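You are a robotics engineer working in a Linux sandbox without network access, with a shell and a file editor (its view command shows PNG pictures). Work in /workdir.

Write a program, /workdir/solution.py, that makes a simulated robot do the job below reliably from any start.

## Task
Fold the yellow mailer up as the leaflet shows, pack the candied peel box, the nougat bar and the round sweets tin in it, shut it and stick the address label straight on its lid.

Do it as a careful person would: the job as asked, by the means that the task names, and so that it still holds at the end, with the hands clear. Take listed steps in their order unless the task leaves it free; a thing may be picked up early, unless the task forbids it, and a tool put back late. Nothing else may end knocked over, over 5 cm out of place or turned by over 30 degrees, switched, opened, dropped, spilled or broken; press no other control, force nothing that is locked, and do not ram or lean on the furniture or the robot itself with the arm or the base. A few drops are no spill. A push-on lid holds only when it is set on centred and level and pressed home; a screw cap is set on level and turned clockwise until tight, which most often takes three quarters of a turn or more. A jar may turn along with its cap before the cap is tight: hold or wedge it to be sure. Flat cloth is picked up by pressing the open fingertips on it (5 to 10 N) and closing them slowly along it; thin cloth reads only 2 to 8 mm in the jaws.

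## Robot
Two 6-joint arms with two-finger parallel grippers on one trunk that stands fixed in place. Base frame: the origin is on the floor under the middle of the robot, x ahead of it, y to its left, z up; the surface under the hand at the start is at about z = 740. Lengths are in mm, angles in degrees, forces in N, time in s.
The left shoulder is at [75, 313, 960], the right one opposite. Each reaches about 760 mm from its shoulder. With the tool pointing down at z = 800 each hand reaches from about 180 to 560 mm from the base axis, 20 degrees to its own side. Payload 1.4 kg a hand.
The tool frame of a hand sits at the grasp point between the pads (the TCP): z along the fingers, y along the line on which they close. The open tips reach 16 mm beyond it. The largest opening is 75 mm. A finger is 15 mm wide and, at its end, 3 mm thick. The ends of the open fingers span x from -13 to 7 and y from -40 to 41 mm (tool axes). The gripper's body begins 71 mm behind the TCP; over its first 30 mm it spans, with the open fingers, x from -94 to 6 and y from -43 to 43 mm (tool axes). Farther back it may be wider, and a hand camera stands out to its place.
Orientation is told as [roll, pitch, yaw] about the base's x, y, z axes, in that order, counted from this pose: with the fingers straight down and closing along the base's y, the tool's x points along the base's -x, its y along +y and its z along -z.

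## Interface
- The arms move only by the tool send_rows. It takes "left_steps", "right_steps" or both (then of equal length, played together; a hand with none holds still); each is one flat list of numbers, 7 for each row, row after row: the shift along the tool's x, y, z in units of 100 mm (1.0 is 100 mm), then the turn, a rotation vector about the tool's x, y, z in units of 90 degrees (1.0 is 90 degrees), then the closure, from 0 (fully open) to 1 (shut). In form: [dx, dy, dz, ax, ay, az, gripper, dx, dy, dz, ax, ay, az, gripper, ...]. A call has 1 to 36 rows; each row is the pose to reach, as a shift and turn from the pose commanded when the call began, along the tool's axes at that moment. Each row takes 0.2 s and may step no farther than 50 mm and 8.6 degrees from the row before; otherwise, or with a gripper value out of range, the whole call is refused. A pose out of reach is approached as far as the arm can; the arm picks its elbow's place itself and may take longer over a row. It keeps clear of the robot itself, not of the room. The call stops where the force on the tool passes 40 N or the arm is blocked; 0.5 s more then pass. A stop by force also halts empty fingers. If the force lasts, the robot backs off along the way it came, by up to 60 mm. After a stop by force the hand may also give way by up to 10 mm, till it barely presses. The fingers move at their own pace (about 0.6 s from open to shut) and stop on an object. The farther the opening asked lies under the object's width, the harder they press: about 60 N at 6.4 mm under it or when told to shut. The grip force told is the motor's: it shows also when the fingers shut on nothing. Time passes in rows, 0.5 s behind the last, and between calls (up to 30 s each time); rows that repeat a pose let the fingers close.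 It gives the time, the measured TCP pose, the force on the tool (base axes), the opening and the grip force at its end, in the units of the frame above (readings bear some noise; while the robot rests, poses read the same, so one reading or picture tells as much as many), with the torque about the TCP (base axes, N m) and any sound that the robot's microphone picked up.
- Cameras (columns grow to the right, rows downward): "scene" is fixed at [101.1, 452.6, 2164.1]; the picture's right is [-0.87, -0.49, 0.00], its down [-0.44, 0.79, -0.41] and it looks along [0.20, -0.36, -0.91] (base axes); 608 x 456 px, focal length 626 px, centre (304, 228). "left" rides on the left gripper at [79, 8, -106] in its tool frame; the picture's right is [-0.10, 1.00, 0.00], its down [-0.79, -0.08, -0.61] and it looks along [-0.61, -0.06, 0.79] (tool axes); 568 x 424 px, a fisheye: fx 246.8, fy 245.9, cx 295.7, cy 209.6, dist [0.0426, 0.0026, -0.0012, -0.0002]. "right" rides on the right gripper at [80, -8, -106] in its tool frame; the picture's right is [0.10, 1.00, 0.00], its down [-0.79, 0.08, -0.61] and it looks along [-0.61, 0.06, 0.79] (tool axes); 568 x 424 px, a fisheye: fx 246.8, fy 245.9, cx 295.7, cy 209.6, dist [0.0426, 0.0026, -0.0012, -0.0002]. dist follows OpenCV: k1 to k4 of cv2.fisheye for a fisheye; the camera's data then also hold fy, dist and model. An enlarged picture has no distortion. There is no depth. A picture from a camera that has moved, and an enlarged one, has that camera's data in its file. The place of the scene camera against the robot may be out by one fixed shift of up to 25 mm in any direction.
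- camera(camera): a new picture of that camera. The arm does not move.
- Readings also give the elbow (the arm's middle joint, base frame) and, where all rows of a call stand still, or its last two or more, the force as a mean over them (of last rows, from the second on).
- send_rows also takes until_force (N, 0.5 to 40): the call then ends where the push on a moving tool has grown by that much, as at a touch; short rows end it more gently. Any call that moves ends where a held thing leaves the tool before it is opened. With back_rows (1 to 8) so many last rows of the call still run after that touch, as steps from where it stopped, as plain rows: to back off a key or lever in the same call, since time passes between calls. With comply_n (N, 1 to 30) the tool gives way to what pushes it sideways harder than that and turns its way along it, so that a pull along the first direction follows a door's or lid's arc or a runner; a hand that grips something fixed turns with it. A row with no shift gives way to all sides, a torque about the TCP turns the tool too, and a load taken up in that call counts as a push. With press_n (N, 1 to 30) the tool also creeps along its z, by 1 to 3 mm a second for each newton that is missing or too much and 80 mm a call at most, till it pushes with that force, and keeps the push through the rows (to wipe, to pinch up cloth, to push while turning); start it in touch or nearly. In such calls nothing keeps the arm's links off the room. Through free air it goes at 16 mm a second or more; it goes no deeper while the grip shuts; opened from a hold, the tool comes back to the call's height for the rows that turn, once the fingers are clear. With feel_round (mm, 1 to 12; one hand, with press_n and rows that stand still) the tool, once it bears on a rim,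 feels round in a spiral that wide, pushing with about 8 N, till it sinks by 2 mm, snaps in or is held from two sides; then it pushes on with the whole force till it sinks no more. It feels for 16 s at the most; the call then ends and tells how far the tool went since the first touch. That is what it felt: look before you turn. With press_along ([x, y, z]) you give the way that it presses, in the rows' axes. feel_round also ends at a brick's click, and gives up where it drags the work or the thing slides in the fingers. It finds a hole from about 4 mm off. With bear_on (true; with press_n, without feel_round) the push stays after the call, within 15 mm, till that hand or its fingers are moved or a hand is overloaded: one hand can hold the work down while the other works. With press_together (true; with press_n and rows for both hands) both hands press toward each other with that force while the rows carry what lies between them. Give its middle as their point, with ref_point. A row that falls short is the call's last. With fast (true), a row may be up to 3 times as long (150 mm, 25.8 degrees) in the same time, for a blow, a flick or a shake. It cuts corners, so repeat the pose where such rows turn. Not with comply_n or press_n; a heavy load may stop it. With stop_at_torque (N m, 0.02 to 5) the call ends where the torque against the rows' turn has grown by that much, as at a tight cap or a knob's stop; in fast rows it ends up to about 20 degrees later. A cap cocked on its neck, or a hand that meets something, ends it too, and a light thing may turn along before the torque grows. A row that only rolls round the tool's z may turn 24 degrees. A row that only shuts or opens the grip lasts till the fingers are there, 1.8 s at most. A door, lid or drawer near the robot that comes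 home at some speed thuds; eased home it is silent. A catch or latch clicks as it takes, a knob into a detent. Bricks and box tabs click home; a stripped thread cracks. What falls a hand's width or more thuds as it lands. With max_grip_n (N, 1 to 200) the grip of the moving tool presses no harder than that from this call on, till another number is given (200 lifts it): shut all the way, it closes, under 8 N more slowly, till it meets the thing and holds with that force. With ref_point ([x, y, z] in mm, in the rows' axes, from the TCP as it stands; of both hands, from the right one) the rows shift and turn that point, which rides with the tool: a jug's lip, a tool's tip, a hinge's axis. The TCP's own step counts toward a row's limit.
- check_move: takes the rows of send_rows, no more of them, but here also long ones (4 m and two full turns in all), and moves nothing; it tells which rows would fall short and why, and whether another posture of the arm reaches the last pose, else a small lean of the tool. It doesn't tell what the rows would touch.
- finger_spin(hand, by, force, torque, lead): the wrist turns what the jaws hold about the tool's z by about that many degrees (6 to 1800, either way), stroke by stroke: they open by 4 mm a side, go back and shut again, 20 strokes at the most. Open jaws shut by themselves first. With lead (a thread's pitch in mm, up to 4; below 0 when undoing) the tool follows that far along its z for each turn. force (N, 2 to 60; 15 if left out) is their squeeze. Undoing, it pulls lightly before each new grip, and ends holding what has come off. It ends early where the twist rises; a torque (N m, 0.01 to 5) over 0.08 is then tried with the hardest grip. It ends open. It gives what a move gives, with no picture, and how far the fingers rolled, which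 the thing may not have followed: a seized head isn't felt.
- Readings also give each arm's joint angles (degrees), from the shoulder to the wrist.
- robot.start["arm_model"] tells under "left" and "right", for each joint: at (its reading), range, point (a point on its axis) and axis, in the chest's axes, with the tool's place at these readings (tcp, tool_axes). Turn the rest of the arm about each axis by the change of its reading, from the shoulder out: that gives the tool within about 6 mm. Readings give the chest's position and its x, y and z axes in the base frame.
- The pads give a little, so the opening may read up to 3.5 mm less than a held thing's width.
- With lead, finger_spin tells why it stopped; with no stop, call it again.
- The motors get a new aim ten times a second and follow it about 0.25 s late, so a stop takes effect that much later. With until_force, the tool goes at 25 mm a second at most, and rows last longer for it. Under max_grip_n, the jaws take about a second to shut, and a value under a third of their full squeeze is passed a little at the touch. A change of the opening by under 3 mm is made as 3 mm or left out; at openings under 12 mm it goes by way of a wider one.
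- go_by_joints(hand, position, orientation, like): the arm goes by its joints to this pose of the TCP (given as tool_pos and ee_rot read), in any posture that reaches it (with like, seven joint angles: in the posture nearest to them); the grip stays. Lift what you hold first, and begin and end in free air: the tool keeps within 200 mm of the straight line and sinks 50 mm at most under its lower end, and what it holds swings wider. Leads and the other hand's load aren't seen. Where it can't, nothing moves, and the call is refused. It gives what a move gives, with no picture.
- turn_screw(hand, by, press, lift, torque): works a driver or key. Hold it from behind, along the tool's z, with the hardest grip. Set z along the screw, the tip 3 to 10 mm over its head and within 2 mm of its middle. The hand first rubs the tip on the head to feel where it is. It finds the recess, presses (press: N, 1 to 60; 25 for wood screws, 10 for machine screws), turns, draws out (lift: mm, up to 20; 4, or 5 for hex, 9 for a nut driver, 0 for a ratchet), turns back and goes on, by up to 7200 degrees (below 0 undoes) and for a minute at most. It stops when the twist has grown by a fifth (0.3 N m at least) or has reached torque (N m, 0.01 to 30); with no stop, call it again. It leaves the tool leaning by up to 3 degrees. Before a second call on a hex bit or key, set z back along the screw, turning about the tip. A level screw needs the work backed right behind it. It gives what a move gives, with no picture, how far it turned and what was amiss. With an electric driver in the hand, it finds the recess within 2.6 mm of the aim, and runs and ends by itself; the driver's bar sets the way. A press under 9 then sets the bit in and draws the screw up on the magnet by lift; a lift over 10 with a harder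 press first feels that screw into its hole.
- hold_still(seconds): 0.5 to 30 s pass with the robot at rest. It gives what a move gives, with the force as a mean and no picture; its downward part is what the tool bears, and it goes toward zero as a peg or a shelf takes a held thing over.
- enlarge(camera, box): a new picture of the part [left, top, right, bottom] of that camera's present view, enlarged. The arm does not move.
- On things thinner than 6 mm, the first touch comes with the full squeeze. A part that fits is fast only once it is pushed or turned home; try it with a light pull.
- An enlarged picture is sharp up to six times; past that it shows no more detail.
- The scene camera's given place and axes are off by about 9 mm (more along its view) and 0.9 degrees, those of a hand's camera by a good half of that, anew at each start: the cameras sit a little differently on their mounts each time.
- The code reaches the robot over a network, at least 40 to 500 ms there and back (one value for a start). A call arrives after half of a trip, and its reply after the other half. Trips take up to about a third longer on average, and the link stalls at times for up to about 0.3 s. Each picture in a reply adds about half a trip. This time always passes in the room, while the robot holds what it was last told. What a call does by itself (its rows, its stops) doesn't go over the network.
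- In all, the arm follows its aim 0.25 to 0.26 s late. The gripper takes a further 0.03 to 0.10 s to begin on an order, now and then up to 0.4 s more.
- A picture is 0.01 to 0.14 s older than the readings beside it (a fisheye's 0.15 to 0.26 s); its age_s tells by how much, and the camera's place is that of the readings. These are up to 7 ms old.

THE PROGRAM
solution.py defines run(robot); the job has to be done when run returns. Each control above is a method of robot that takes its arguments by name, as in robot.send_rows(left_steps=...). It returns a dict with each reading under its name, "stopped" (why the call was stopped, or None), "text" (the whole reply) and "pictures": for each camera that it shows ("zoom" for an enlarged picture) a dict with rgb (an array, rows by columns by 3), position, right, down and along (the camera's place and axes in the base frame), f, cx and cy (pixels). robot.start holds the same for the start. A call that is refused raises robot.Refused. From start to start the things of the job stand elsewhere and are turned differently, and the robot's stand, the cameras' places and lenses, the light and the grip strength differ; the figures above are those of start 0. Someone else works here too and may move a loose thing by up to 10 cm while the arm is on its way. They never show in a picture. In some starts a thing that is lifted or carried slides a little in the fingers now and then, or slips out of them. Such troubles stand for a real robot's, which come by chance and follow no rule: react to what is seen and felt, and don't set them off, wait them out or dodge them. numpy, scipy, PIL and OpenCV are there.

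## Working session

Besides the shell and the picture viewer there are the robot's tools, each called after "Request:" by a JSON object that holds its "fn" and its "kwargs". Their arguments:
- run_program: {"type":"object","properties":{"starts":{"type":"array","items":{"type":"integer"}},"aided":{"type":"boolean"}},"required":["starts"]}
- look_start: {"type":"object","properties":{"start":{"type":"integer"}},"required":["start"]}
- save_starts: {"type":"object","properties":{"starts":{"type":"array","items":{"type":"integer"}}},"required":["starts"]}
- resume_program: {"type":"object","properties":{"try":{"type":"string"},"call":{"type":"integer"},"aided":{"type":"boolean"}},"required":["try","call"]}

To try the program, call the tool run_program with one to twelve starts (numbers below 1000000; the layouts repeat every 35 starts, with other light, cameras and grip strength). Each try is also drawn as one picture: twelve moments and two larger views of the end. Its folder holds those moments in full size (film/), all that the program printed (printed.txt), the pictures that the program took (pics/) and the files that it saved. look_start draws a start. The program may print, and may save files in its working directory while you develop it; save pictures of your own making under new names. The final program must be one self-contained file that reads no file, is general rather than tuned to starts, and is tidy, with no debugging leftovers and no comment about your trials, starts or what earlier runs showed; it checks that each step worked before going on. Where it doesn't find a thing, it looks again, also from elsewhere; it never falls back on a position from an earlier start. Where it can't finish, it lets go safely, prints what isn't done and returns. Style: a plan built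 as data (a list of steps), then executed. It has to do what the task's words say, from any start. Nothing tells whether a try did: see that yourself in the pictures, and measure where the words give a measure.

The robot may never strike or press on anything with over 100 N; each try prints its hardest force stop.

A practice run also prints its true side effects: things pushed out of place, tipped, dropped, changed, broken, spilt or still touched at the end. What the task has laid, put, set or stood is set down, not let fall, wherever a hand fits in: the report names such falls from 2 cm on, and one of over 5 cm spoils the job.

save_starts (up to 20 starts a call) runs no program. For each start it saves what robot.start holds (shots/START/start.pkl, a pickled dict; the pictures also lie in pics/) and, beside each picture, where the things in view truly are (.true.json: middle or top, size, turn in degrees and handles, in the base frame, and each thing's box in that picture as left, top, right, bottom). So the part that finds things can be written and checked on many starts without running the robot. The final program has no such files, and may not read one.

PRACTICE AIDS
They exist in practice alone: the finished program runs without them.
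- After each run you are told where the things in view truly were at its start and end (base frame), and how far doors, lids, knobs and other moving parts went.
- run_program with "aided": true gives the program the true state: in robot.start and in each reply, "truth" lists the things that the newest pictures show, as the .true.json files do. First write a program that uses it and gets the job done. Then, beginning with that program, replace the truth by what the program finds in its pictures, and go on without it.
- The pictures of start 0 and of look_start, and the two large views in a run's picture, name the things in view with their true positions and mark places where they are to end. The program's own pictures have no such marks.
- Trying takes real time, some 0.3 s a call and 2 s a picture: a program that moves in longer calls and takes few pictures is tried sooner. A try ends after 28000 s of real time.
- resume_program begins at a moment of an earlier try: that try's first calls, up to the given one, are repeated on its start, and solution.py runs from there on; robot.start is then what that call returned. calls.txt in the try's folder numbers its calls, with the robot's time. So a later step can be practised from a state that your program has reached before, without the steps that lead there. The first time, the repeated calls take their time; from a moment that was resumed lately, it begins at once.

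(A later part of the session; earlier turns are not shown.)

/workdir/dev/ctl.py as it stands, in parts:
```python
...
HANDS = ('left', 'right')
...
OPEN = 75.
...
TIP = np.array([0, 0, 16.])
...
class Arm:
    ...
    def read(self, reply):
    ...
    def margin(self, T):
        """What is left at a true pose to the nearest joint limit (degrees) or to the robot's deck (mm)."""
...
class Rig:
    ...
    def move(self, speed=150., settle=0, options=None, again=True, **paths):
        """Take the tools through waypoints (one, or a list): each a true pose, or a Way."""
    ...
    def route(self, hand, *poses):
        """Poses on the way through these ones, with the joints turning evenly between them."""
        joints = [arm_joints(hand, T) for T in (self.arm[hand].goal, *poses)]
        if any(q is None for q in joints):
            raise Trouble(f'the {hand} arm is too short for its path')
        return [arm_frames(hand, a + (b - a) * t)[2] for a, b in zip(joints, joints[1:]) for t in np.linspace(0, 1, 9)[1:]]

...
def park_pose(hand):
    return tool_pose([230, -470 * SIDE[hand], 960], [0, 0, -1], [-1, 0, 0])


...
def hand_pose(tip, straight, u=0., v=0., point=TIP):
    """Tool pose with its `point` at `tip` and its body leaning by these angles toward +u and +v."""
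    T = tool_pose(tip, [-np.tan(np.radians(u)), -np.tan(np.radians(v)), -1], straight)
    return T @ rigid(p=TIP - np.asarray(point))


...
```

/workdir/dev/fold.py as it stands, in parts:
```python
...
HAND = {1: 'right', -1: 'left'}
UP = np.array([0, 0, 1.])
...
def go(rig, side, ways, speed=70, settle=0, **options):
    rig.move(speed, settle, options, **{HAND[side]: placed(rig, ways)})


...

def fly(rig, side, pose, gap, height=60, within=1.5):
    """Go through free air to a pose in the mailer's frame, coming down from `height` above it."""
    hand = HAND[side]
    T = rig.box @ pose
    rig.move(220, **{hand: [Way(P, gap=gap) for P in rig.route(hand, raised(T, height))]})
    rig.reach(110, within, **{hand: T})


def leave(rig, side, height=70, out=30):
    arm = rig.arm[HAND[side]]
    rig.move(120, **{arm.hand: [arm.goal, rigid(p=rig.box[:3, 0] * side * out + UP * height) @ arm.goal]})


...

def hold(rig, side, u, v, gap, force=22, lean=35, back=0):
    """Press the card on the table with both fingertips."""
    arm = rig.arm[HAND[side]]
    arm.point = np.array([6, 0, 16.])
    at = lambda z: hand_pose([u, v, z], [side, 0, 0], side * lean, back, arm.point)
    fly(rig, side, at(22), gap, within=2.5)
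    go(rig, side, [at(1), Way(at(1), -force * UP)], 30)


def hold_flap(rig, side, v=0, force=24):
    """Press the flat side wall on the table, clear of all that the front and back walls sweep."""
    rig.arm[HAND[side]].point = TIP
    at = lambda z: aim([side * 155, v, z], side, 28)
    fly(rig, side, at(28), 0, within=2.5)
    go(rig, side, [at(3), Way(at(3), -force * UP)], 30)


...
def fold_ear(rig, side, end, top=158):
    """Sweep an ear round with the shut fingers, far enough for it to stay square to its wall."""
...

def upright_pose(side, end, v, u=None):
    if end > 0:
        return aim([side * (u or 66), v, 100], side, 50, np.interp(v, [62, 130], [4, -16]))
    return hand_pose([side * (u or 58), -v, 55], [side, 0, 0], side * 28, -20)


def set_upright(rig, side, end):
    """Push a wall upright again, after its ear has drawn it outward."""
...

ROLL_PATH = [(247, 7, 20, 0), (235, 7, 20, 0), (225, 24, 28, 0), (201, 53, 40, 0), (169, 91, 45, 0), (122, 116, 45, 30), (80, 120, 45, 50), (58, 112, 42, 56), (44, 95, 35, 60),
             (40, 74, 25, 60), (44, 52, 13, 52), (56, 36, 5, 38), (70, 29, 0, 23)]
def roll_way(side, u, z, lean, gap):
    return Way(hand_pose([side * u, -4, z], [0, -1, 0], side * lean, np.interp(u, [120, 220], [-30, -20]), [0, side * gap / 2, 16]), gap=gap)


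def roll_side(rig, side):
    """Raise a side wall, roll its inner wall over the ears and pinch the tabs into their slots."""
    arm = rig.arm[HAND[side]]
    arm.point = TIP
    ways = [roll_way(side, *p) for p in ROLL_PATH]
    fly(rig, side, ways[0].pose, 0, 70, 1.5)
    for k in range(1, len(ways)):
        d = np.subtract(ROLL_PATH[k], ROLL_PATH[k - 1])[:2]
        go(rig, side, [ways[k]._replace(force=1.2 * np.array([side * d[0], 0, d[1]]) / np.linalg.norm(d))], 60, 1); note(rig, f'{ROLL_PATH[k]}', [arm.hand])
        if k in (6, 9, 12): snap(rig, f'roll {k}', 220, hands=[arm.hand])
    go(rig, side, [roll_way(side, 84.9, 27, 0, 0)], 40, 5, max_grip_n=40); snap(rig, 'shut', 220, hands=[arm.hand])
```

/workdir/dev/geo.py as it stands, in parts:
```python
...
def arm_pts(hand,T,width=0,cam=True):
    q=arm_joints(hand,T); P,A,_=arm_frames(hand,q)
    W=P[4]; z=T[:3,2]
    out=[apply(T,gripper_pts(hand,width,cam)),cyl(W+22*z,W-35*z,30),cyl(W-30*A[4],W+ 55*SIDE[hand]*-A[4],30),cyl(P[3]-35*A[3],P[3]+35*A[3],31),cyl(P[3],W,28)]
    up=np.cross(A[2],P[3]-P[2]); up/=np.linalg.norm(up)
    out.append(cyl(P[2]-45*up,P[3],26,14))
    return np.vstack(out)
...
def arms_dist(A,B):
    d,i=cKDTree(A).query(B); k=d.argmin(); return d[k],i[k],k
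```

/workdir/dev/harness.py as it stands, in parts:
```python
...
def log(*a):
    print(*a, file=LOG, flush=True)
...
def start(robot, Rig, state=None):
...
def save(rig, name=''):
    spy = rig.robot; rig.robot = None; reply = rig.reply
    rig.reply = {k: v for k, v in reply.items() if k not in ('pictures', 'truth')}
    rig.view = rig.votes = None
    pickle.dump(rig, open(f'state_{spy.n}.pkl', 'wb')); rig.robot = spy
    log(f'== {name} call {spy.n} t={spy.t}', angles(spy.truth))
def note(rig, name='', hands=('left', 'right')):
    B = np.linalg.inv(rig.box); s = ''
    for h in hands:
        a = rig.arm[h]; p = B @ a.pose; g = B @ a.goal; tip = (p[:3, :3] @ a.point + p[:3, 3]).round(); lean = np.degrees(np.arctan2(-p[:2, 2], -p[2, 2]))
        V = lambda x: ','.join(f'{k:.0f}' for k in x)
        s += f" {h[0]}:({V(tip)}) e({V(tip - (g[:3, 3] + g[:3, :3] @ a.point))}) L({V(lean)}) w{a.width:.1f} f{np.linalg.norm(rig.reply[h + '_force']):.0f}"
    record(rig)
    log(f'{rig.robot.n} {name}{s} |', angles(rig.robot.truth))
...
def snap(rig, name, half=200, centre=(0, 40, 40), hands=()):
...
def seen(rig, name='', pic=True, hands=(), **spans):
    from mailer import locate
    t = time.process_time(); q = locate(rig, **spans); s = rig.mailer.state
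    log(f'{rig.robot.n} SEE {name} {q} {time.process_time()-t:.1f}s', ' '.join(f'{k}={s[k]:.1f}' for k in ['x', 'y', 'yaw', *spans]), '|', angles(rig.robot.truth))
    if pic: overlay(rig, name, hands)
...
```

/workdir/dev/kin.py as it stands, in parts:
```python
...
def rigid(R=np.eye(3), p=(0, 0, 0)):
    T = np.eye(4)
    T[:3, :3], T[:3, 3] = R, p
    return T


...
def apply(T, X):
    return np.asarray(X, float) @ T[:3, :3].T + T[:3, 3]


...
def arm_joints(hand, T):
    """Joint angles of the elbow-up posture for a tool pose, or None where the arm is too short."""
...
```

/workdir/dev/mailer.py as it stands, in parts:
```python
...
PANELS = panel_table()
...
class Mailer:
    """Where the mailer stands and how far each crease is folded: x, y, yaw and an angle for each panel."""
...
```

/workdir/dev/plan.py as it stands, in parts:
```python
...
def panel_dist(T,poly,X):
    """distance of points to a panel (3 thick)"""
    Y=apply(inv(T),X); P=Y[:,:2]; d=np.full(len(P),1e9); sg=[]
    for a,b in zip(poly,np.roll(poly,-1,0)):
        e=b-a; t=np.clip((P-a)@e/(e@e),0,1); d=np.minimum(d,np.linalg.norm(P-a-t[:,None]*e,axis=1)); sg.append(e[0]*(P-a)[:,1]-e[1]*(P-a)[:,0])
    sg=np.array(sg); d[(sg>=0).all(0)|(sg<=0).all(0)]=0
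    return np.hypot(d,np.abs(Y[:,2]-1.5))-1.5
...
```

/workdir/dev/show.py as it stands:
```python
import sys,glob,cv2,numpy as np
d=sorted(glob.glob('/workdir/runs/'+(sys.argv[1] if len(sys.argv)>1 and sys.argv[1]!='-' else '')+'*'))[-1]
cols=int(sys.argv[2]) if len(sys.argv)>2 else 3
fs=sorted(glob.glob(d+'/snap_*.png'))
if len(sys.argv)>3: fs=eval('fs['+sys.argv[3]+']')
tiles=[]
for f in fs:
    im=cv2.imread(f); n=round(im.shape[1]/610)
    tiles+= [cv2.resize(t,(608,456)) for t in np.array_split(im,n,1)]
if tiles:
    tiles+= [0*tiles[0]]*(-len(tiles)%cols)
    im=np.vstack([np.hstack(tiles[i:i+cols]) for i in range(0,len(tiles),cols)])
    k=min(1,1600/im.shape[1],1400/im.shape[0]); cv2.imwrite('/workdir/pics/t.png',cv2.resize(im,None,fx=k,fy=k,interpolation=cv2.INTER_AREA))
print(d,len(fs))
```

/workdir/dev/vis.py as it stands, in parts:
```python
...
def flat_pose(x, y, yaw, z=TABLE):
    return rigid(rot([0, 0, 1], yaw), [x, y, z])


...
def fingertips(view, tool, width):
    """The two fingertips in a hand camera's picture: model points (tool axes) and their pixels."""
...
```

View /workdir/pics/t.png

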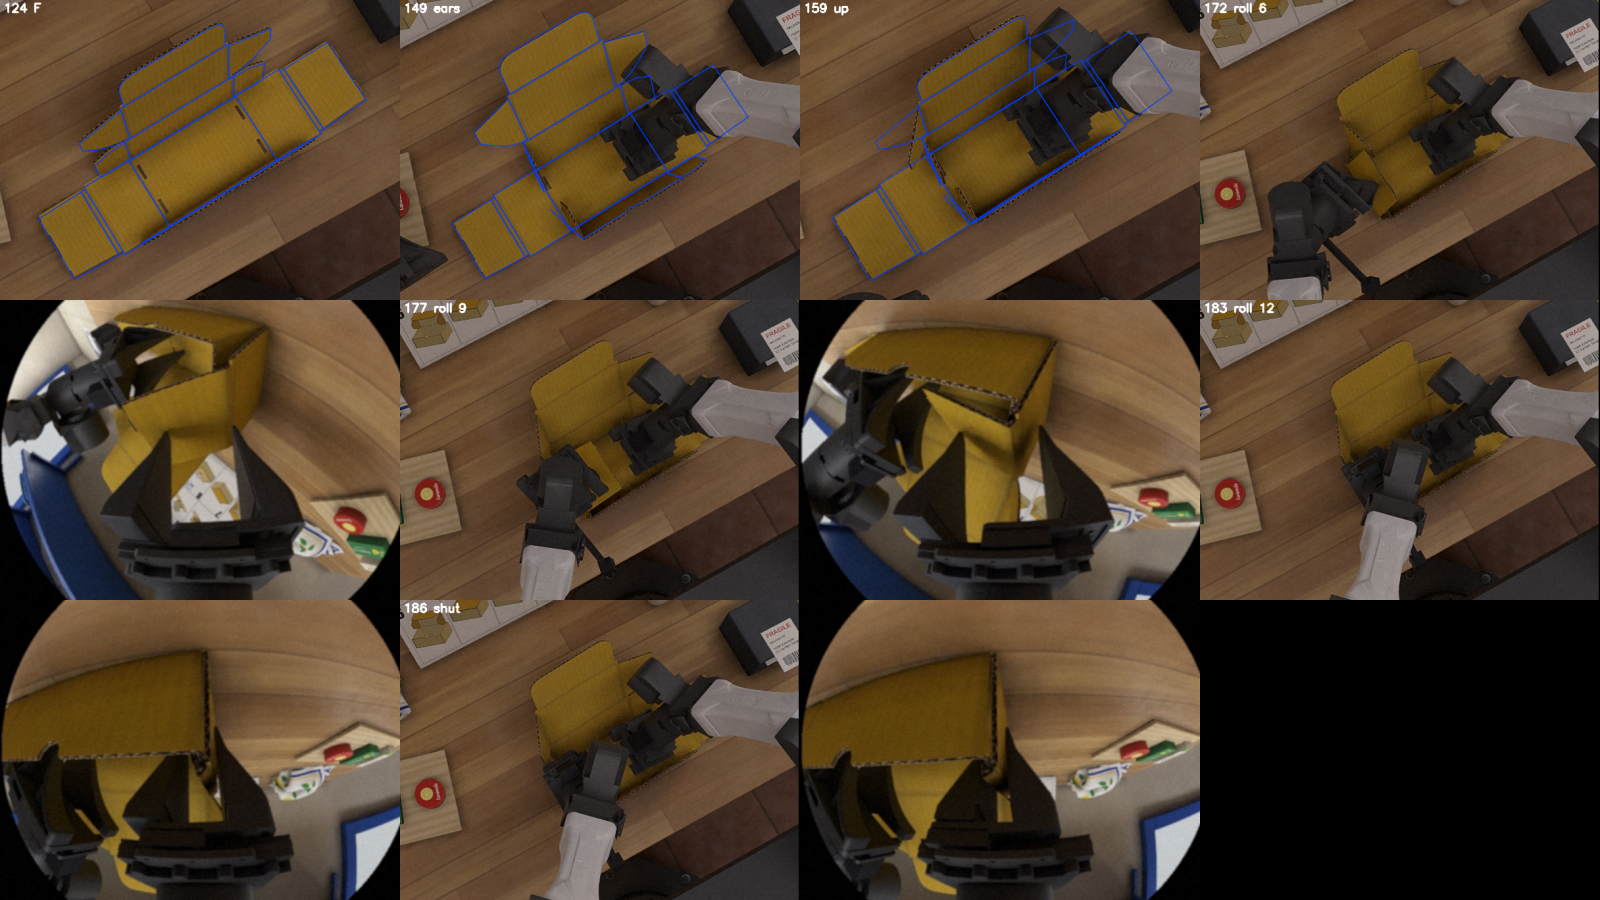

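```bash
cd /workdir
cat > solution.py <<'E'
import sys; sys.path.insert(0,'/workdir/dev')
from fold import *
from harness import *
def run(robot):
    rig=start(robot,Rig,('034',186))
    try:
        st=rig.mailer.state; st.update(B=68)
        L=lambda z,v=-4,lean=-30: hand_pose([-84.9,v,z],[0,-1,0],0,lean)
        go(rig,-1,[Way(L(34),gap=17)],40,2); note(rig,'eased')
        go(rig,1,[hand_pose([50,0,4],[1,0,0],35,0,[6,0,16]),hand_pose([110,0,60],[1,0,0],35,0,[6,0,16]),hand_pose([200,0,90],[1,0,0],35,0,[6,0,16])],90)
        set_upright(rig,1,1); note(rig,'B')
        go(rig,1,[upright_pose(1,1,80),upright_pose(1,1,54)],60,3); note(rig,'B held')
        go(rig,-1,[Way(L(30,8,-34),gap=15)],40,2); note(rig,'moved',['left'])
        for z,f in ((22,2),(14,6),(10,12),(8,20),(8,28)):
            go(rig,-1,[Way(L(z,10,-34),(0,0,-f),13)],30,2); note(rig,f'down {z} {f}',['left'])
        snap(rig,'down',200,hands=['left'])
        go(rig,-1,[Way(L(8,10,-34),(0,0,-20),0)],30,6,max_grip_n=40); snap(rig,'pinch',200,hands=['left']); save(rig)
        go(rig,1,[upright_pose(1,1,90),upright_pose(1,1,100,190)],60,1); note(rig,'B free')
        go(rig,-1,[Way(L(16,10,-34),(0,0,0),30)],30,4,max_grip_n=200); snap(rig,'open',200,hands=['left']); save(rig)
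    except Exception:
        log(traceback.format_exc())
E
```

```text
(no output)
```

Request:
{"fn": "resume_program", "kwargs": {"try": "034_start14", "call": 186, "aided": true}}

```text
start 14: the program ran to its end; ended at 543 s after 24 calls; force stops 0; side effects: parcel left side is still touched; parcel left inner is still touched; picture: runs/035_start14/film.png
truly, at the start (base frame, mm): yellow mailer middle [435.0, -54.0, 741.0], turned -87.0 degrees; candied peel box middle [536.0, 330.0, 757.0], turned -19.0 degrees; yellow mailer inside top [439.0, -54.0, 743.0], turned -87.0 degrees; nougat bar middle [556.0, 408.0, 757.0], turned -12.0 degrees; round sweets tin middle [516.0, 253.0, 757.0], turned -15.0 degrees; address label middle [438.0, -421.0, 815.0], turned -90.0 degrees; yellow mailer right front ear middle [352.0, -168.0, 741.0], turned to -0.0 degrees (shut 90.0, open 0.0); yellow mailer front wall middle [345.0, -59.0, 741.0], turned to 0.0 degrees (shut 90.0, open 0.0); yellow mailer right outer wall middle [442.0, -179.0, 741.0], turned to -0.0 degrees (shut 90.0, open 0.0); yellow mailer right wall top middle [444.0, -219.0, 741.0], turned to 0.0 degrees (shut 90.0, open 0.0); yellow mailer left front ear middle [340.0, 50.0, 741.0], turned to -0.0 degrees (shut 90.0, open 0.0); yellow mailer right inner wall middle [446.0, -258.0, 741.0], turned to 0.0 degrees (shut 90.0, open 0.0); yellow mailer right back ear middle [530.0, -158.0, 741.0], turned to 0.0 degrees (shut 90.0, open 0.0); yellow mailer back wall middle [525.0, -49.0, 741.0], turned to -0.0 degrees (shut 90.0, open 0.0); yellow mailer left outer wall middle [428.0, 70.0, 741.0], turned to -0.0 degrees (shut 90.0, open 0.0); yellow mailer left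 wall top middle [426.0, 110.0, 741.0], turned to 0.0 degrees (shut 90.0, open 0.0)
truly, at the end (base frame, mm): yellow mailer middle [392.0, -46.0, 742.0], turned -93.0 degrees; candied peel box middle [536.0, 330.0, 757.0], turned -19.0 degrees; yellow mailer inside top [396.0, -46.0, 743.0], turned -93.0 degrees; nougat bar middle [556.0, 408.0, 757.0], turned -12.0 degrees; round sweets tin middle [516.0, 253.0, 757.0], turned -15.0 degrees; address label middle [438.0, -421.0, 815.0], turned -90.0 degrees; yellow mailer left inner wall middle [395.0, 26.0, 785.0], turned to 109.4 degrees (shut 90.0, open 0.0); yellow mailer left outer wall middle [396.0, 42.0, 779.0], turned to 89.3 degrees (shut 90.0, open 0.0); yellow mailer left front ear middle [361.0, 40.0, 780.0], turned to 89.4 degrees (shut 90.0, open 0.0); yellow mailer left back ear middle [441.0, 37.0, 784.0], turned to 89.2 degrees (shut 90.0, open 0.0); yellow mailer left wall top middle [396.0, 40.0, 817.0], turned to 53.1 degrees (shut 90.0, open 0.0); yellow mailer front wall middle [333.0, -44.0, 778.0], turned to 82.3 degrees (shut 90.0, open 0.0); yellow mailer right lid wing middle [489.0, -155.0, 857.0], turned to 1.4 degrees (shut 90.0, open 0.0); yellow mailer back wall middle [460.0, -49.0, 776.0], turned to 66.8 degrees (shut 90.0, open 0.0); yellow mailer left lid wing middle [480.0, 45.0, 865.0], turned to 47.7 degrees (shut 90.0, open 0.0); yellow mailer right back ear middle [455.0, -158.0, 773.0], turned to -1.0 degrees (shut 90.0, open 0.0)
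truly, parts that move: yellow mailer right front ear turns from 90 (shut) to 0 (open) degrees: -0 at the start, -5.4 to 1.3 on the way, -1.2 at the end; yellow mailer front wall turns from 90 (shut) to 0 (open) degrees: 0 at the start, 0 to 138.7 on the way, 82.3 at the end; yellow mailer right outer wall turns from 90 (shut) to 0 (open) degrees: -0 at the start, -0 to 0.3 on the way, 0 at the end; yellow mailer right wall top turns from 90 (shut) to 0 (open) degrees: 0 at the start, -1.3 to 0.9 on the way, 0.5 at the end; yellow mailer left front ear turns from 90 (shut) to 0 (open) degrees: -0 at the start, -5.4 to 165.7 on the way, 89.4 at the end; yellow mailer right inner wall turns from 90 (shut) to 0 (open) degrees: 0 at the start, 0 to 19.5 on the way, 19.5 at the end; yellow mailer right back ear turns from 90 (shut) to 0 (open) degrees: 0 at the start, -5.9 to 0.2 on the way, -1 at the end; yellow mailer back wall turns from 90 (shut) to 0 (open) degrees: -0 at the start, -0 to 138.7 on the way, 66.8 at the end
```

```bash
cd /workdir; cat $(ls -d runs/* | tail -1)/log.txt; python3 dev/show.py - 4
```

```text
187 eased l:(-81,1,34) e(4,5,-0) L(-1,-31) w17.6 f3 r:(49,-2,2) e(-3,-2,1) L(36,0) w35.9 f28 | B=68 F=82 box=406,-55,-86,t0 lI=119 lO=90 lT=51 lbe=90 lfe=90
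193 upright r:(70,60,103) e(4,3,3) L(50,3) w0.0 f2 | B=68 F=82 box=380,-52,-97,t1 lI=121 lO=90 lT=54 lbe=90 lfe=90 lid=10 rW=5.1
   !194 send_rows stopped in row 5 (left hand): the held thing left the tool; the commanded pose is now the measured one []
194 off r:(119,92,107) e(-0,-0,0) L(50,-7) w0.0 f1 | B=68 F=82 box=385,-50,-93,t0 lI=120 lO=90 lT=52 lW=50 lbe=90 lfe=90
194 B l:(-88,-10,30) e(0,0,-0) L(1,-28) w16.8 f1 r:(119,92,107) e(-0,-0,0) L(50,-7) w0.0 f1 | B=68 F=82 box=385,-50,-93,t0 lI=120 lO=90 lT=52 lW=50 lbe=90 lfe=90
195 B held l:(-88,-11,30) e(0,-1,-0) L(0,-28) w17.2 f2 r:(71,59,95) e(5,5,-5) L(50,4) w0.0 f6 | B=68 F=82 box=378,-52,-97,t1 lI=121 lO=90 lT=54 lbe=90 lfe=90 lid=8.8 rW=4.6
   !196 send_rows stopped in row 5 (left hand): the held thing left the tool; the commanded pose is now the measured one []
196 moved l:(-86,-4,28) e(0,0,-0) L(-1,-31) w16.8 f2 | B=68 F=82 box=380,-54,-99,t2 lI=120 lO=90 lT=55 lbe=90 lfe=90 lid=7.8 rW=4.1
   !197 send_rows stopped in row 3 (left hand): the held thing left the tool; the commanded pose is now the measured one []
197 down 22 2 l:(-85,-3,23) e(-0,-0,0) L(-1,-31) w13.7 f2 | B=68 F=82 box=380,-56,-97,t2 lI=121 lO=90 lT=57 lbe=90 lfe=90 lid=9.3 rW=4.6
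198 down 14 6 l:(-84,-0,17) e(1,-10,3) L(-1,-32) w14.0 f17 | B=68 F=82 box=380,-55,-97,t2 lI=121 lO=90 lT=57 lbe=90 lfe=90 lid=9.5 rW=4.5
199 down 10 12 l:(-82,1,18) e(3,-9,8) L(-1,-32) w13.7 f22 | B=68 F=82 box=380,-55,-97,t1 lI=121 lO=90 lT=57 lbe=90 lfe=90 lid=9.7 rW=4.5
200 down 8 20 l:(-82,-2,13) e(3,-12,5) L(-2,-31) w13.7 f29 | B=67 F=82 box=380,-55,-97,t1 lI=121 lO=90 lT=57 lbe=90 lfe=90 lid=10 rW=4.5
201 down 8 28 l:(-80,-1,13) e(5,-11,5) L(-3,-30) w13.7 f36 | B=67 F=82 box=379,-55,-97,t0 lI=121 lO=90 lT=57 lbe=90 lfe=90 lid=11 rW=4.6
203 down l:(-80,-1,13) e(5,-11,5) L(-3,-30) w13.7 f36 r:(69,61,92) e(0,2,-1) L(50,3) w0.0 f1 | B=67 F=82 box=379,-55,-97,t0 lI=120 lO=90 lT=57 lbe=90 lfe=90 lid=11 rW=4.6
206 pinch l:(-82,-2,12) e(3,-12,4) L(-2,-30) w10.5 f30 r:(70,62,92) e(1,3,-1) L(50,3) w0.0 f2 | B=67 F=82 box=379,-55,-97,t0 lI=121 lO=90 lT=59 lbe=90 lfe=90 lid=12 rW=4.7
==  call 206 t=534.5 B=67 F=82 box=379,-55,-97,t0 lI=121 lO=90 lT=59 lbe=90 lfe=90 lid=12 rW=4.7
207 B free l:(-87,-2,12) e(-2,-12,4) L(-1,-30) w9.0 f31 r:(190,99,101) e(-0,-1,1) L(50,-8) w0.0 f6 | B=67 F=82 box=387,-52,-92,t1 lI=120 lO=90 lT=60 lW=47 lbe=90 lfe=90
210 open l:(-85,6,19) e(-0,-4,3) L(0,-33) w30.4 f1 r:(190,98,101) e(-0,-2,1) L(50,-8) w0.0 f5 | B=67 F=82 box=392,-46,-93,t0 lI=109 lO=89 lT=53 lW=48 lbe=89 lfe=89
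==  call 210 t=542.0 B=67 F=82 box=392,-46,-93,t0 lI=109 lO=89 lT=53 lW=48 lbe=89 lfe=89
/workdir/runs/035_start14 3
```

View /workdir/pics/t.png

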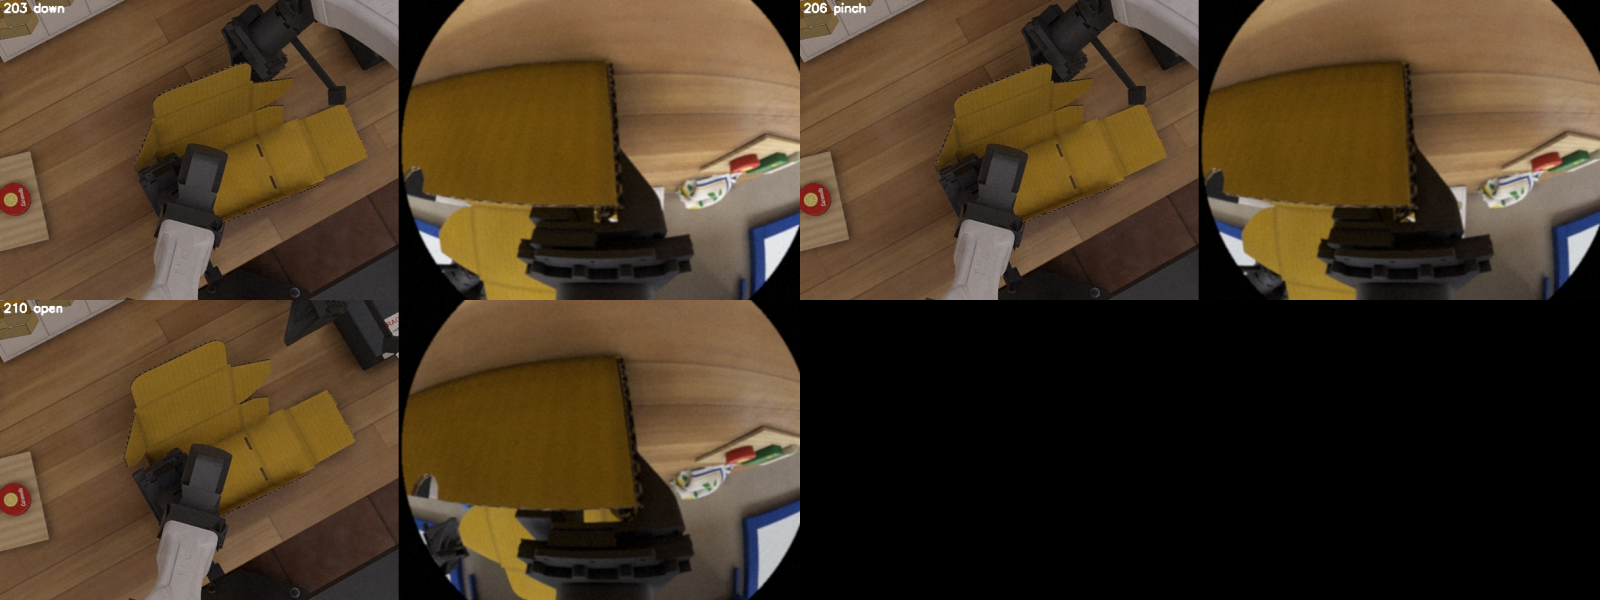

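```bash
cd /workdir
cat > dev/dry.py <<'E'
"""Dev only: plays the step functions on ideal arms and tells clearances."""
import sys, inspect
from plan import arm_pts, arms_dist, deck_dist, panel_dist
from mailer import *
import harness
harness.log = lambda *a: None
harness.note = harness.snap = harness.seen = harness.save = lambda *a, **k: None
class DryArm(Arm):
    def __init__(s, hand):
        s.hand = hand; s.offset = np.zeros(6); s.flex = np.zeros(6); s.play = 0; s.slack = 0; s.heading = np.zeros(6)
        s.goal, s.force, s.gap, s.point = park_pose(hand), np.zeros(3), OPEN, TIP; s.q = arm_joints(hand, s.goal); s.width = OPEN
class Dry(Rig):
    def __init__(s, x, y, yaw=-90, quiet=False, near=6, **angles):
        s.arm = {h: DryArm(h) for h in HANDS}; s.box = flat_pose(x, y, yaw); s.mailer = Mailer(s.box); s.mailer.state.update(angles)
        s.quiet, s.near, s.worst, s.blocks, s.heard, s.follow = quiet, near, {}, {}, [], None
        s.reply = {'text': '', 'stopped': None}; s.time = 0
    def wait(s, seconds): s.time += seconds
    def trim(s, *a): pass
    def reach(s, speed=150., within=1.5, **paths): s.move(speed, 2, **paths)
    def play(s, rows, settle, options):
        where = [f'{f.function}:{f.lineno}' for f in inspect.stack(0)[1:7] if f.function not in ('move', 'reach', 'go', 'fly', '<module>')][0]
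        n = len(next(iter(rows.values()))); hits = {}; low = {}; s.time += 0.2 * (n + settle) + 1
        frames = s.mailer.frames(s.mailer.state)
        for k in range(n):
            pts = {}
            for h, arm in s.arm.items():
                if h in rows: arm.goal, arm.force, arm.gap = rows[h][k]; arm.width = arm.gap
                q = arm_joints(h, arm.goal)
                if q is None: print(where, h, 'OUT OF REACH'); continue
                arm.q = q; pts[h] = arm_pts(h, arm.goal, arm.gap)
                if h in rows:
                    low['m' + h[0]] = min(low.get('m' + h[0], 99), arm.margin(arm.goal))
                    for name, (T, half) in s.blocks.items():
                        low[name] = min(low.get(name, 999), np.linalg.norm(np.maximum(np.abs(apply(inv(T), pts[h])) - half, 0), axis=1).min())
                    far = np.linalg.norm(pts[h] - arm.tip, axis=1) > arm.gap / 2 + 25
                    low['table'] = min(low.get('table', 999), pts[h][far, 2].min() - TABLE)
                    if not s.quiet:
                        X = pts[h][np.linalg.norm(pts[h] - s.box[:3, 3], axis=1) < 340]
                        for name, T in frames.items():
                            if len(X):
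                                d = panel_dist(T, PANELS[name][3], X); i = d.argmin()
                                if d[i] < s.near:
                                    old = hits.get((h[0], name), (99, k, k, 0))
                                    hits[h[0], name] = (min(old[0], d[i]), old[1], k, apply(inv(arm.goal), X[i])[2] if d[i] < old[0] else old[3])
            if len(pts) == 2: low['arms'] = min(low.get('arms', 999), arms_dist(pts['left'][::2], pts['right'][::2])[0])
        for key, v in low.items():
            if v < s.worst.get(key, (999,))[0]: s.worst[key] = (v, where)
        if hits: print(where, ' '.join(f'{h}-{name}:{d:.0f}[{a}-{b}/{n}]z{z:.0f}' for (h, name), (d, a, b, z) in hits.items()))
    def report(s, name=''):
        print('==', name, ' '.join(f'{k}={v:.0f}@{w}' for k, (v, w) in sorted(s.worst.items()) if v < 45)); s.worst = {}
E
cat > /tmp/c.py <<'E'
import sys; sys.path.insert(0,'/workdir/dev')
from dry import *
from fold import *
for v,back in ((0,0),(6,-8),(8,-12),(10,-14)):
    print(v,back); r=Dry(400,-57,near=22,B=90,F=90); hold(r,1,50,v,36,back=back)
E
python3 /tmp/c.py
```

```text
0 0
hold:48 r-rW:2[11-15/16]z-32 r-tuck:-1[12-15/16]z-53 r-lid:2[13-15/16]z-53
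hold:48 r-lid:7[0-2/3]z-60 r-tuck:5[0-2/3]z-136 r-rW:7[0-2/3]z-60 r-F:11[1-2/3]z-50 r-B:11[1-2/3]z-50 r-rfe:11[1-2/3]z-50 r-rbe:11[1-2/3]z-50 r-base:19[2-2/3]z16
hold:49 r-base:-1[0-8/9]z16 r-F:7[0-8/9]z-60 r-B:7[0-8/9]z-60 r-lid:3[0-8/9]z-136 r-tuck:5[0-8/9]z-136 r-rfe:7[0-8/9]z-60 r-rbe:7[0-8/9]z-60 r-rW:-0[0-8/9]z-137
6 -8
hold:48 r-rW:5[11-15/16]z-32 r-tuck:-0[12-15/16]z-60 r-lid:5[13-15/16]z-38
hold:48 r-lid:12[0-2/3]z-60 r-tuck:17[0-2/3]z-68 r-rW:10[0-2/3]z-60 r-F:7[1-2/3]z-53 r-B:14[1-2/3]z-47 r-rfe:8[1-2/3]z-60 r-base:16[2-2/3]z16 r-rbe:15[2-2/3]z-47
hold:49 r-base:-1[0-8/9]z16 r-F:3[0-8/9]z-60 r-B:11[0-8/9]z-60 r-lid:12[0-8/9]z-60 r-tuck:20[0-8/9]z-137 r-rfe:3[0-8/9]z-68 r-rbe:10[0-8/9]z-60 r-rW:10[0-8/9]z-60
8 -12
hold:48 r-rW:6[11-15/16]z-20 r-tuck:-1[12-15/16]z-60 r-lid:6[13-15/16]z-38
hold:48 r-lid:15[0-2/3]z-53 r-rW:13[0-2/3]z-60 r-F:5[1-2/3]z-60 r-rfe:4[1-2/3]z-60 r-base:15[2-2/3]z16 r-B:17[2-2/3]z-47 r-rbe:18[2-2/3]z-44
hold:49 r-base:-1[0-8/9]z16 r-F:-1[0-8/9]z-68 r-B:14[0-8/9]z-53 r-lid:15[0-8/9]z-53 r-rfe:0[0-8/9]z-68 r-rbe:13[0-8/9]z-60 r-rW:13[0-8/9]z-60
10 -14
hold:48 r-rW:5[11-15/16]z-20 r-tuck:-0[12-15/16]z-53 r-lid:7[13-15/16]z-38
hold:48 r-lid:16[0-2/3]z-53 r-rW:14[0-2/3]z-60 r-F:3[1-2/3]z-60 r-B:17[1-2/3]z-44 r-rfe:4[1-2/3]z-60 r-base:14[2-2/3]z16 r-rbe:18[2-2/3]z-44
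hold:49 r-base:-1[0-8/9]z10 r-F:-1[0-8/9]z-60 r-B:15[0-8/9]z-53 r-lid:16[0-8/9]z-53 r-rfe:0[0-8/9]z-68 r-rbe:14[0-8/9]z-60 r-rW:14[0-8/9]z-60
```

```bash
cd /workdir; python3 - <<'E'
s=open('dev/fold.py').read()
old=s[s.index("def fly("):s.index("def leave(")]
new='''def moved(T, u=0., v=0., z=0.):
    return rigid(p=[u, v, z]) @ T


def fly(rig, side, pose, gap, height=60, within=1.5, out=0, via=()):
    """Go through free air to a pose in the mailer's frame, coming in from `height` above it and `out` to the side."""
    hand = HAND[side]
    poses = [rig.box @ T for T in (*via, moved(pose, side * out, 0, height))]
    rig.move(220, **{hand: [Way(P, gap=gap) for P in rig.route(hand, *poses)]})
    rig.reach(110, within, **{hand: rig.box @ pose})


'''
s=s.replace(old,new)
old=s[s.index("def hold("):s.index("def hold_flap(")]
new='''def hold_base(rig, side, force=22):
    """Press the base on the table with both fingertips."""
    arm = rig.arm[HAND[side]]
    arm.point = np.array([6, 0, 16.])
    at = lambda z: hand_pose([side * 50, 4, z], [side, 0, 0], side * 35, -7, arm.point)
    fly(rig, side, at(22), 30, 70, 2.5, 0, [moved(at(22), side * 130, -15, 90)])
    go(rig, side, [at(1), Way(at(1), -force * UP)], 30)


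def let_go_base(rig, side):
    T = inv(rig.box) @ rig.arm[HAND[side]].goal
    go(rig, side, [T, moved(T, 0, 0, 15), moved(T, side * 40, -5, 90), moved(T, side * 170, -15, 110)], 120)


'''
s=s.replace(old,new)
old=s[s.index("def upright_pose("):s.index("ROLL_PATH = ")]
new='''def set_upright(rig, side):
    """Push the back and front walls upright again, after their ears have drawn them outward."""
    arm, state = rig.arm[HAND[side]], rig.mailer.state
    arm.point = TIP
    back = lambda u, v: aim([side * u, v, 100], side, 50, np.interp(v, [62, 130], [4, -16]))
    front = lambda v: hand_pose([side * 55, v, 55], [side, 0, 0], side * 28, -14)
    far = 86 + 100 / np.tan(np.radians(state['B']))
    go(rig, side, [back(205, 40), back(190, far), back(160, far)], 140)
    go(rig, side, [back(66, far), Way(back(66, far - 20), (0, -1, 0)), Way(back(66, 57), (0, -1, 0))], 70, 3); note(rig, 'B upright', [arm.hand])
    go(rig, side, [back(66, 95), back(175, 100), back(205, 90), back(205, -20)], 120); note(rig, 'off', [arm.hand])
    far = -80 - 55 / np.tan(np.radians(state['F']))
    fly(rig, side, front(far), 0, 45, 6, 90)
    go(rig, side, [Way(front(far + 15), (0, 1, 0)), Way(front(-56), (0, 1, 0))], 70, 3); note(rig, 'F upright', [arm.hand])
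    go(rig, side, [front(-85), moved(front(-90), side * 60, 0, 45), moved(front(-60), side * 160, 0, 45)], 120); note(rig, 'off', [arm.hand])


'''
s=s.replace(old,new)
old=s[s.index("def roll_side("):]
new='''def roll_side(rig, side):
    """Raise a side wall, roll its inner wall over the ears and pinch the tabs into their slots."""
    arm = rig.arm[HAND[side]]
    arm.point = TIP
    ways = [roll_way(side, *p) for p in ROLL_PATH]
    fly(rig, side, ways[0].pose, 0, 70, 1.5)
    steps = np.diff(np.array(ROLL_PATH)[:, :2], axis=0)
    ways = [way._replace(force=1.2 * np.array([side * d[0], 0, d[1]]) / np.linalg.norm(d)) for way, d in zip(ways[1:], steps)]
    for part in (ways[:5], ways[5:9], ways[9:11], ways[11:]):
        go(rig, side, part, 60, 1); note(rig, 'roll', [arm.hand])


'''
s=s.replace(old,new)
open('dev/fold.py','w').write(s)
E
cat > /tmp/c.py <<'E'
import sys; sys.path.insert(0,'/workdir/dev')
from dry import *
from fold import *
r=Dry(400,-57,near=8,B=80,F=83,lI=16,rI=18); st=r.mailer.state
hold_base(r,1); r.report('hold')
r.quiet=True; fold_ear(r,-1,-1); fold_ear(r,-1,1); r.report('ears'); r.quiet=False
st.update(B=61,F=70,lfe=90,lbe=85); set_upright(r,-1); r.report('up')
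print('again with walls up'); st.update(B=80,F=83); set_upright(r,-1)
st.update(B=82,F=85); roll_side(r,-1); r.report('roll'); let_go_base(r,1)
E
python3 /tmp/c.py
```

```text
hold_base:53 r-base:-1[1-8/9]z13
== hold mr=15@hold_base:52 table=25@hold_base:53
== ears ml=15@fold_ear:204 table=29@fold_ear:207
set_upright:220 l-lW:-1[2-12/13]z-8 l-lid:-1[6-10/13]z10
set_upright:221 l-lid:4[0-1/12]z13 l-lW:-1[0-3/12]z-2
set_upright:224 l-F:-1[0-2/4]z-2
set_upright:225 l-F:-1[0-1/9]z7 l-lfe:8[1-1/9]z7
== up arms=36@set_upright:224 ml=20@set_upright:223
again with walls up
set_upright:220 l-lW:-1[5-9/10]z-11 l-lid:-1[7-9/10]z4
set_upright:221 l-lid:-0[0-0/12]z-2 l-lW:-1[0-2/12]z-14
set_upright:224 l-F:-1[1-2/3]z4
roll_side:241 l-lI:8[2-2/4]z16
roll_side:245 l-lI:-1[0-2/14]z7
roll_side:245 l-lfe:6[6-9/10]z16
roll_side:245 l-lfe:7[0-5/6]z16 l-lbe:7[5-5/6]z-2
roll_side:245 l-lfe:7[0-1/2]z7 l-lbe:3[0-1/2]z-5
== roll arms=36@set_upright:224 ml=21@set_upright:225 table=24@roll_side:241
let_go_base:58 r-base:-1[0-5/16]z13
```

```bash
cd /workdir; cat > solution.py <<'E'
import sys; sys.path.insert(0,'/workdir/dev')
from fold import *
from harness import *
def run(robot):
    rig=start(robot,Rig,('034',149))
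    try:
        st=rig.mailer.state; st.update(lfe=90,lbe=85,F=70)
        let_go_base(rig,1); hold_base(rig,1)
        set_upright(rig,-1); st.update(F=84,B=80); seen(rig,'up',F=8,B=10); save(rig)
        roll_side(rig,-1); save(rig)
        L=lambda z,v=-4,lean=-30: hand_pose([-84.9,v,z],[0,-1,0],0,lean)
        for z,v,f,g in ((26,0,1,15),(18,3,3,13),(12,5,8,13),(10,5,16,13),(10,5,25,13)):
            go(rig,-1,[Way(L(z,v,-31),(0,0,-f),g)],30,2); note(rig,f'down {z} {f}',['left'])
        snap(rig,'down',200,hands=['left'])
        go(rig,-1,[Way(L(10,5,-31),(0,0,-20),0)],30,6,max_grip_n=40); snap(rig,'pinch',200,hands=['left']); save(rig)
        go(rig,-1,[Way(L(20,5,-31),(0,0,0),36)],30,4,max_grip_n=200); snap(rig,'open',200,hands=['left']); save(rig)
    except Exception:
        log(traceback.format_exc())
E
```

```text
(no output)
```

Request:
{"fn": "resume_program", "kwargs": {"try": "034_start14", "call": 149, "aided": true}}

```text
start 14: the program ran to its end; ended at 513 s after 39 calls; force stops 0; side effects: parcel is still touched; parcel left inner is still touched; parcel left roll is still touched; picture: runs/036_start14/film.png
truly, at the start (base frame, mm): yellow mailer middle [435.0, -54.0, 741.0], turned -87.0 degrees; candied peel box middle [536.0, 330.0, 757.0], turned -19.0 degrees; yellow mailer inside top [439.0, -54.0, 743.0], turned -87.0 degrees; nougat bar middle [556.0, 408.0, 757.0], turned -12.0 degrees; round sweets tin middle [516.0, 253.0, 757.0], turned -15.0 degrees; address label middle [438.0, -421.0, 815.0], turned -90.0 degrees; yellow mailer right front ear middle [352.0, -168.0, 741.0], turned to -0.0 degrees (shut 90.0, open 0.0); yellow mailer front wall middle [345.0, -59.0, 741.0], turned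 to 0.0 degrees (shut 90.0, open 0.0); yellow mailer right outer wall middle [442.0, -179.0, 741.0], turned to -0.0 degrees (shut 90.0, open 0.0); yellow mailer right wall top middle [444.0, -219.0, 741.0], turned to 0.0 degrees (shut 90.0, open 0.0); yellow mailer left front ear middle [340.0, 50.0, 741.0], turned to -0.0 degrees (shut 90.0, open 0.0); yellow mailer right inner wall middle [446.0, -258.0, 741.0], turned to 0.0 degrees (shut 90.0, open 0.0); yellow mailer right back ear middle [530.0, -158.0, 741.0], turned to 0.0 degrees (shut 90.0, open 0.0); yellow mailer back wall middle [525.0, -49.0, 741.0], turned to -0.0 degrees (shut 90.0, open 0.0); yellow mailer left outer wall middle [428.0, 70.0, 741.0], turned to -0.0 degrees (shut 90.0, open 0.0); yellow mailer left wall top middle [426.0, 110.0, 741.0], turned to 0.0 degrees (shut 90.0, open 0.0)
truly, at the end (base frame, mm): yellow mailer middle [407.0, -55.0, 741.0], turned -87.0 degrees; candied peel box middle [536.0, 330.0, 757.0], turned -19.0 degrees; yellow mailer inside top [411.0, -55.0, 743.0], turned -87.0 degrees; nougat bar middle [556.0, 408.0, 757.0], turned -12.0 degrees; round sweets tin middle [516.0, 253.0, 757.0], turned -15.0 degrees; address label middle [438.0, -421.0, 815.0], turned -90.0 degrees; yellow mailer left outer wall middle [402.0, 34.0, 778.0], turned to 89.4 degrees (shut 90.0, open 0.0); yellow mailer left inner wall middle [403.0, 19.0, 783.0], turned to 104.8 degrees (shut 90.0, open 0.0); yellow mailer left front ear middle [367.0, 28.0, 779.0], turned to 89.4 degrees (shut 90.0, open 0.0); yellow mailer left back ear middle [438.0, 32.0, 780.0], turned to 89.3 degrees (shut 90.0, open 0.0); yellow mailer left wall top middle [402.0, 31.0, 816.0], turned to 61.7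 degrees (shut 90.0, open 0.0); yellow mailer right outer wall middle [414.0, -180.0, 741.0], turned to 0.0 degrees (shut 90.0, open 0.0); yellow mailer right back ear middle [473.0, -160.0, 776.0], turned to -1.0 degrees (shut 90.0, open 0.0); yellow mailer right front ear middle [354.0, -167.0, 776.0], turned to -1.1 degrees (shut 90.0, open 0.0); yellow mailer back wall middle [467.0, -52.0, 778.0], turned to 80.7 degrees (shut 90.0, open 0.0); yellow mailer front wall middle [348.0, -58.0, 777.0], turned to 82.5 degrees (shut 90.0, open 0.0)
truly, parts that move: yellow mailer right front ear turns from 90 (shut) to 0 (open) degrees: -0 at the start, -5.4 to 1.3 on the way, -1.1 at the end; yellow mailer front wall turns from 90 (shut) to 0 (open) degrees: 0 at the start, 0 to 138.7 on the way, 82.5 at the end; yellow mailer right outer wall turns from 90 (shut) to 0 (open) degrees: -0 at the start, -0 to 0.3 on the way, 0 at the end; yellow mailer right wall top turns from 90 (shut) to 0 (open) degrees: 0 at the start, -1.3 to 0.9 on the way, 0.5 at the end; yellow mailer left front ear turns from 90 (shut) to 0 (open) degrees: -0 at the start, -5.4 to 165.7 on the way, 89.4 at the end; yellow mailer right inner wall turns from 90 (shut) to 0 (open) degrees: 0 at the start, 0 to 19.5 on the way, 19.5 at the end; yellow mailer right back ear turns from 90 (shut) to 0 (open) degrees: 0 at the start, -5.9 to 0.2 on the way, -1 at the end; yellow mailer back wall turns from 90 (shut) to 0 (open) degrees: -0 at the start, -0 to 138.7 on the way, 80.7 at the end
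```

```bash
cd /workdir; cat $(ls -d runs/* | tail -1)/log.txt; python3 dev/show.py - 4
```

```text
157 B upright l:(-66,67,92) e(0,10,-8) L(-49,1) w0.0 f4 | B=87 F=70 box=407,-55,-87,t0 lW=9.2 lbe=85 lfe=94 lid=-2.3
158 off l:(-203,-21,97) e(2,-1,-3) L(-49,5) w0.0 f3 | B=80 F=70 box=407,-55,-87,t0 lI=16
161 F upright l:(-53,-57,57) e(2,-1,2) L(-28,-14) w0.0 f3 | B=80 F=92 box=407,-55,-87,t0 lbe=85 lfe=94
162 off l:(-215,-56,101) e(0,4,1) L(-27,-15) w0.0 f2 | B=80 F=83 box=407,-55,-87,t0 lI=16
163 SEE up (205, 307) 0.2s x=398.8 y=-56.6 yaw=-87.7 F=86.4 B=78.1 | B=80 F=83 box=407,-55,-87,t0 lI=16
==  call 163 t=465.6 B=80 F=83 box=407,-55,-87,t0 lI=16
169 roll l:(-130,-2,111) e(3,2,6) L(-46,-30) w30.0 f3 | B=80 F=83 box=407,-55,-87,t0 lI=40 lO=57 lT=10 lfe=94
170 roll l:(-66,-2,65) e(1,2,4) L(-26,-30) w59.7 f3 | B=80 F=82 box=407,-55,-87,t0 lI=83 lO=91 lT=14 lbe=97 lfe=100
171 roll l:(-72,-2,38) e(3,2,4) L(-7,-30) w38.6 f3 | B=80 F=82 box=407,-55,-87,t0 lI=134 lO=90 lT=10 lbe=90 lfe=91
   !172 send_rows stopped in row 3 (left hand): the held thing left the tool; the commanded pose is now the measured one []
173 roll l:(-79,-2,36) e(1,0,0) L(-1,-31) w21.8 f1 | B=80 F=82 box=407,-55,-87,t0 lI=125 lO=90 lT=38 lbe=90 lfe=90
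==  call 173 t=490.1 B=80 F=82 box=407,-55,-87,t0 lI=125 lO=90 lT=38 lbe=90 lfe=90
   !174 send_rows stopped in row 3 (left hand): the held thing left the tool; the commanded pose is now the measured one []
175 down 26 1 l:(-83,1,28) e(1,1,1) L(-0,-31) w13.3 f2 | B=80 F=82 box=407,-55,-87,t0 lI=121 lO=90 lT=53 lbe=90 lfe=90
176 down 18 3 l:(-82,1,18) e(3,-2,-0) L(-0,-31) w13.3 f4 | B=80 F=82 box=407,-55,-87,t0 lI=121 lO=90 lT=55 lbe=90 lfe=90
177 down 12 8 l:(-81,2,16) e(4,-3,4) L(-1,-31) w13.3 f13 | B=80 F=82 box=407,-55,-87,t0 lI=120 lO=90 lT=56 lbe=90 lfe=90
   !178 send_rows stopped in row 4 (left hand): the held thing left the tool; the commanded pose is now the measured one []
179 down 10 16 l:(-83,-1,15) e(0,0,1) L(-0,-30) w13.3 f4 | B=80 F=82 box=407,-55,-87,t0 lI=119 lO=90 lT=58 lbe=90 lfe=90
180 down 10 25 l:(-81,1,12) e(4,-4,2) L(-1,-31) w12.9 f31 | B=80 F=82 box=407,-55,-87,t0 lI=116 lO=90 lT=61 lbe=90 lfe=90
182 down l:(-81,1,12) e(4,-4,2) L(-1,-31) w12.9 f31 r:(48,4,2) e(-3,-1,1) L(36,-6) w29.6 f29 | B=80 F=82 box=407,-55,-87,t0 lI=115 lO=90 lT=62 lbe=90 lfe=90
185 pinch l:(-82,2,16) e(3,-3,6) L(-1,-31) w8.6 f22 r:(48,4,2) e(-3,-1,1) L(36,-6) w29.6 f31 | B=81 F=82 box=407,-55,-87,t0 lI=116 lO=90 lT=64 lbe=90 lfe=90
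==  call 185 t=508.1 B=81 F=82 box=407,-55,-87,t0 lI=116 lO=90 lT=64 lbe=90 lfe=90
188 open l:(-83,1,14) e(2,-4,-6) L(-1,-30) w35.9 f3 r:(48,4,2) e(-3,-1,1) L(36,-6) w29.6 f33 | B=81 F=82 box=407,-55,-87,t0 lI=105 lO=89 lT=62 lbe=89 lfe=89
==  call 188 t=512.0 B=81 F=82 box=407,-55,-87,t0 lI=105 lO=89 lT=62 lbe=89 lfe=89
/workdir/runs/036_start14 4
```

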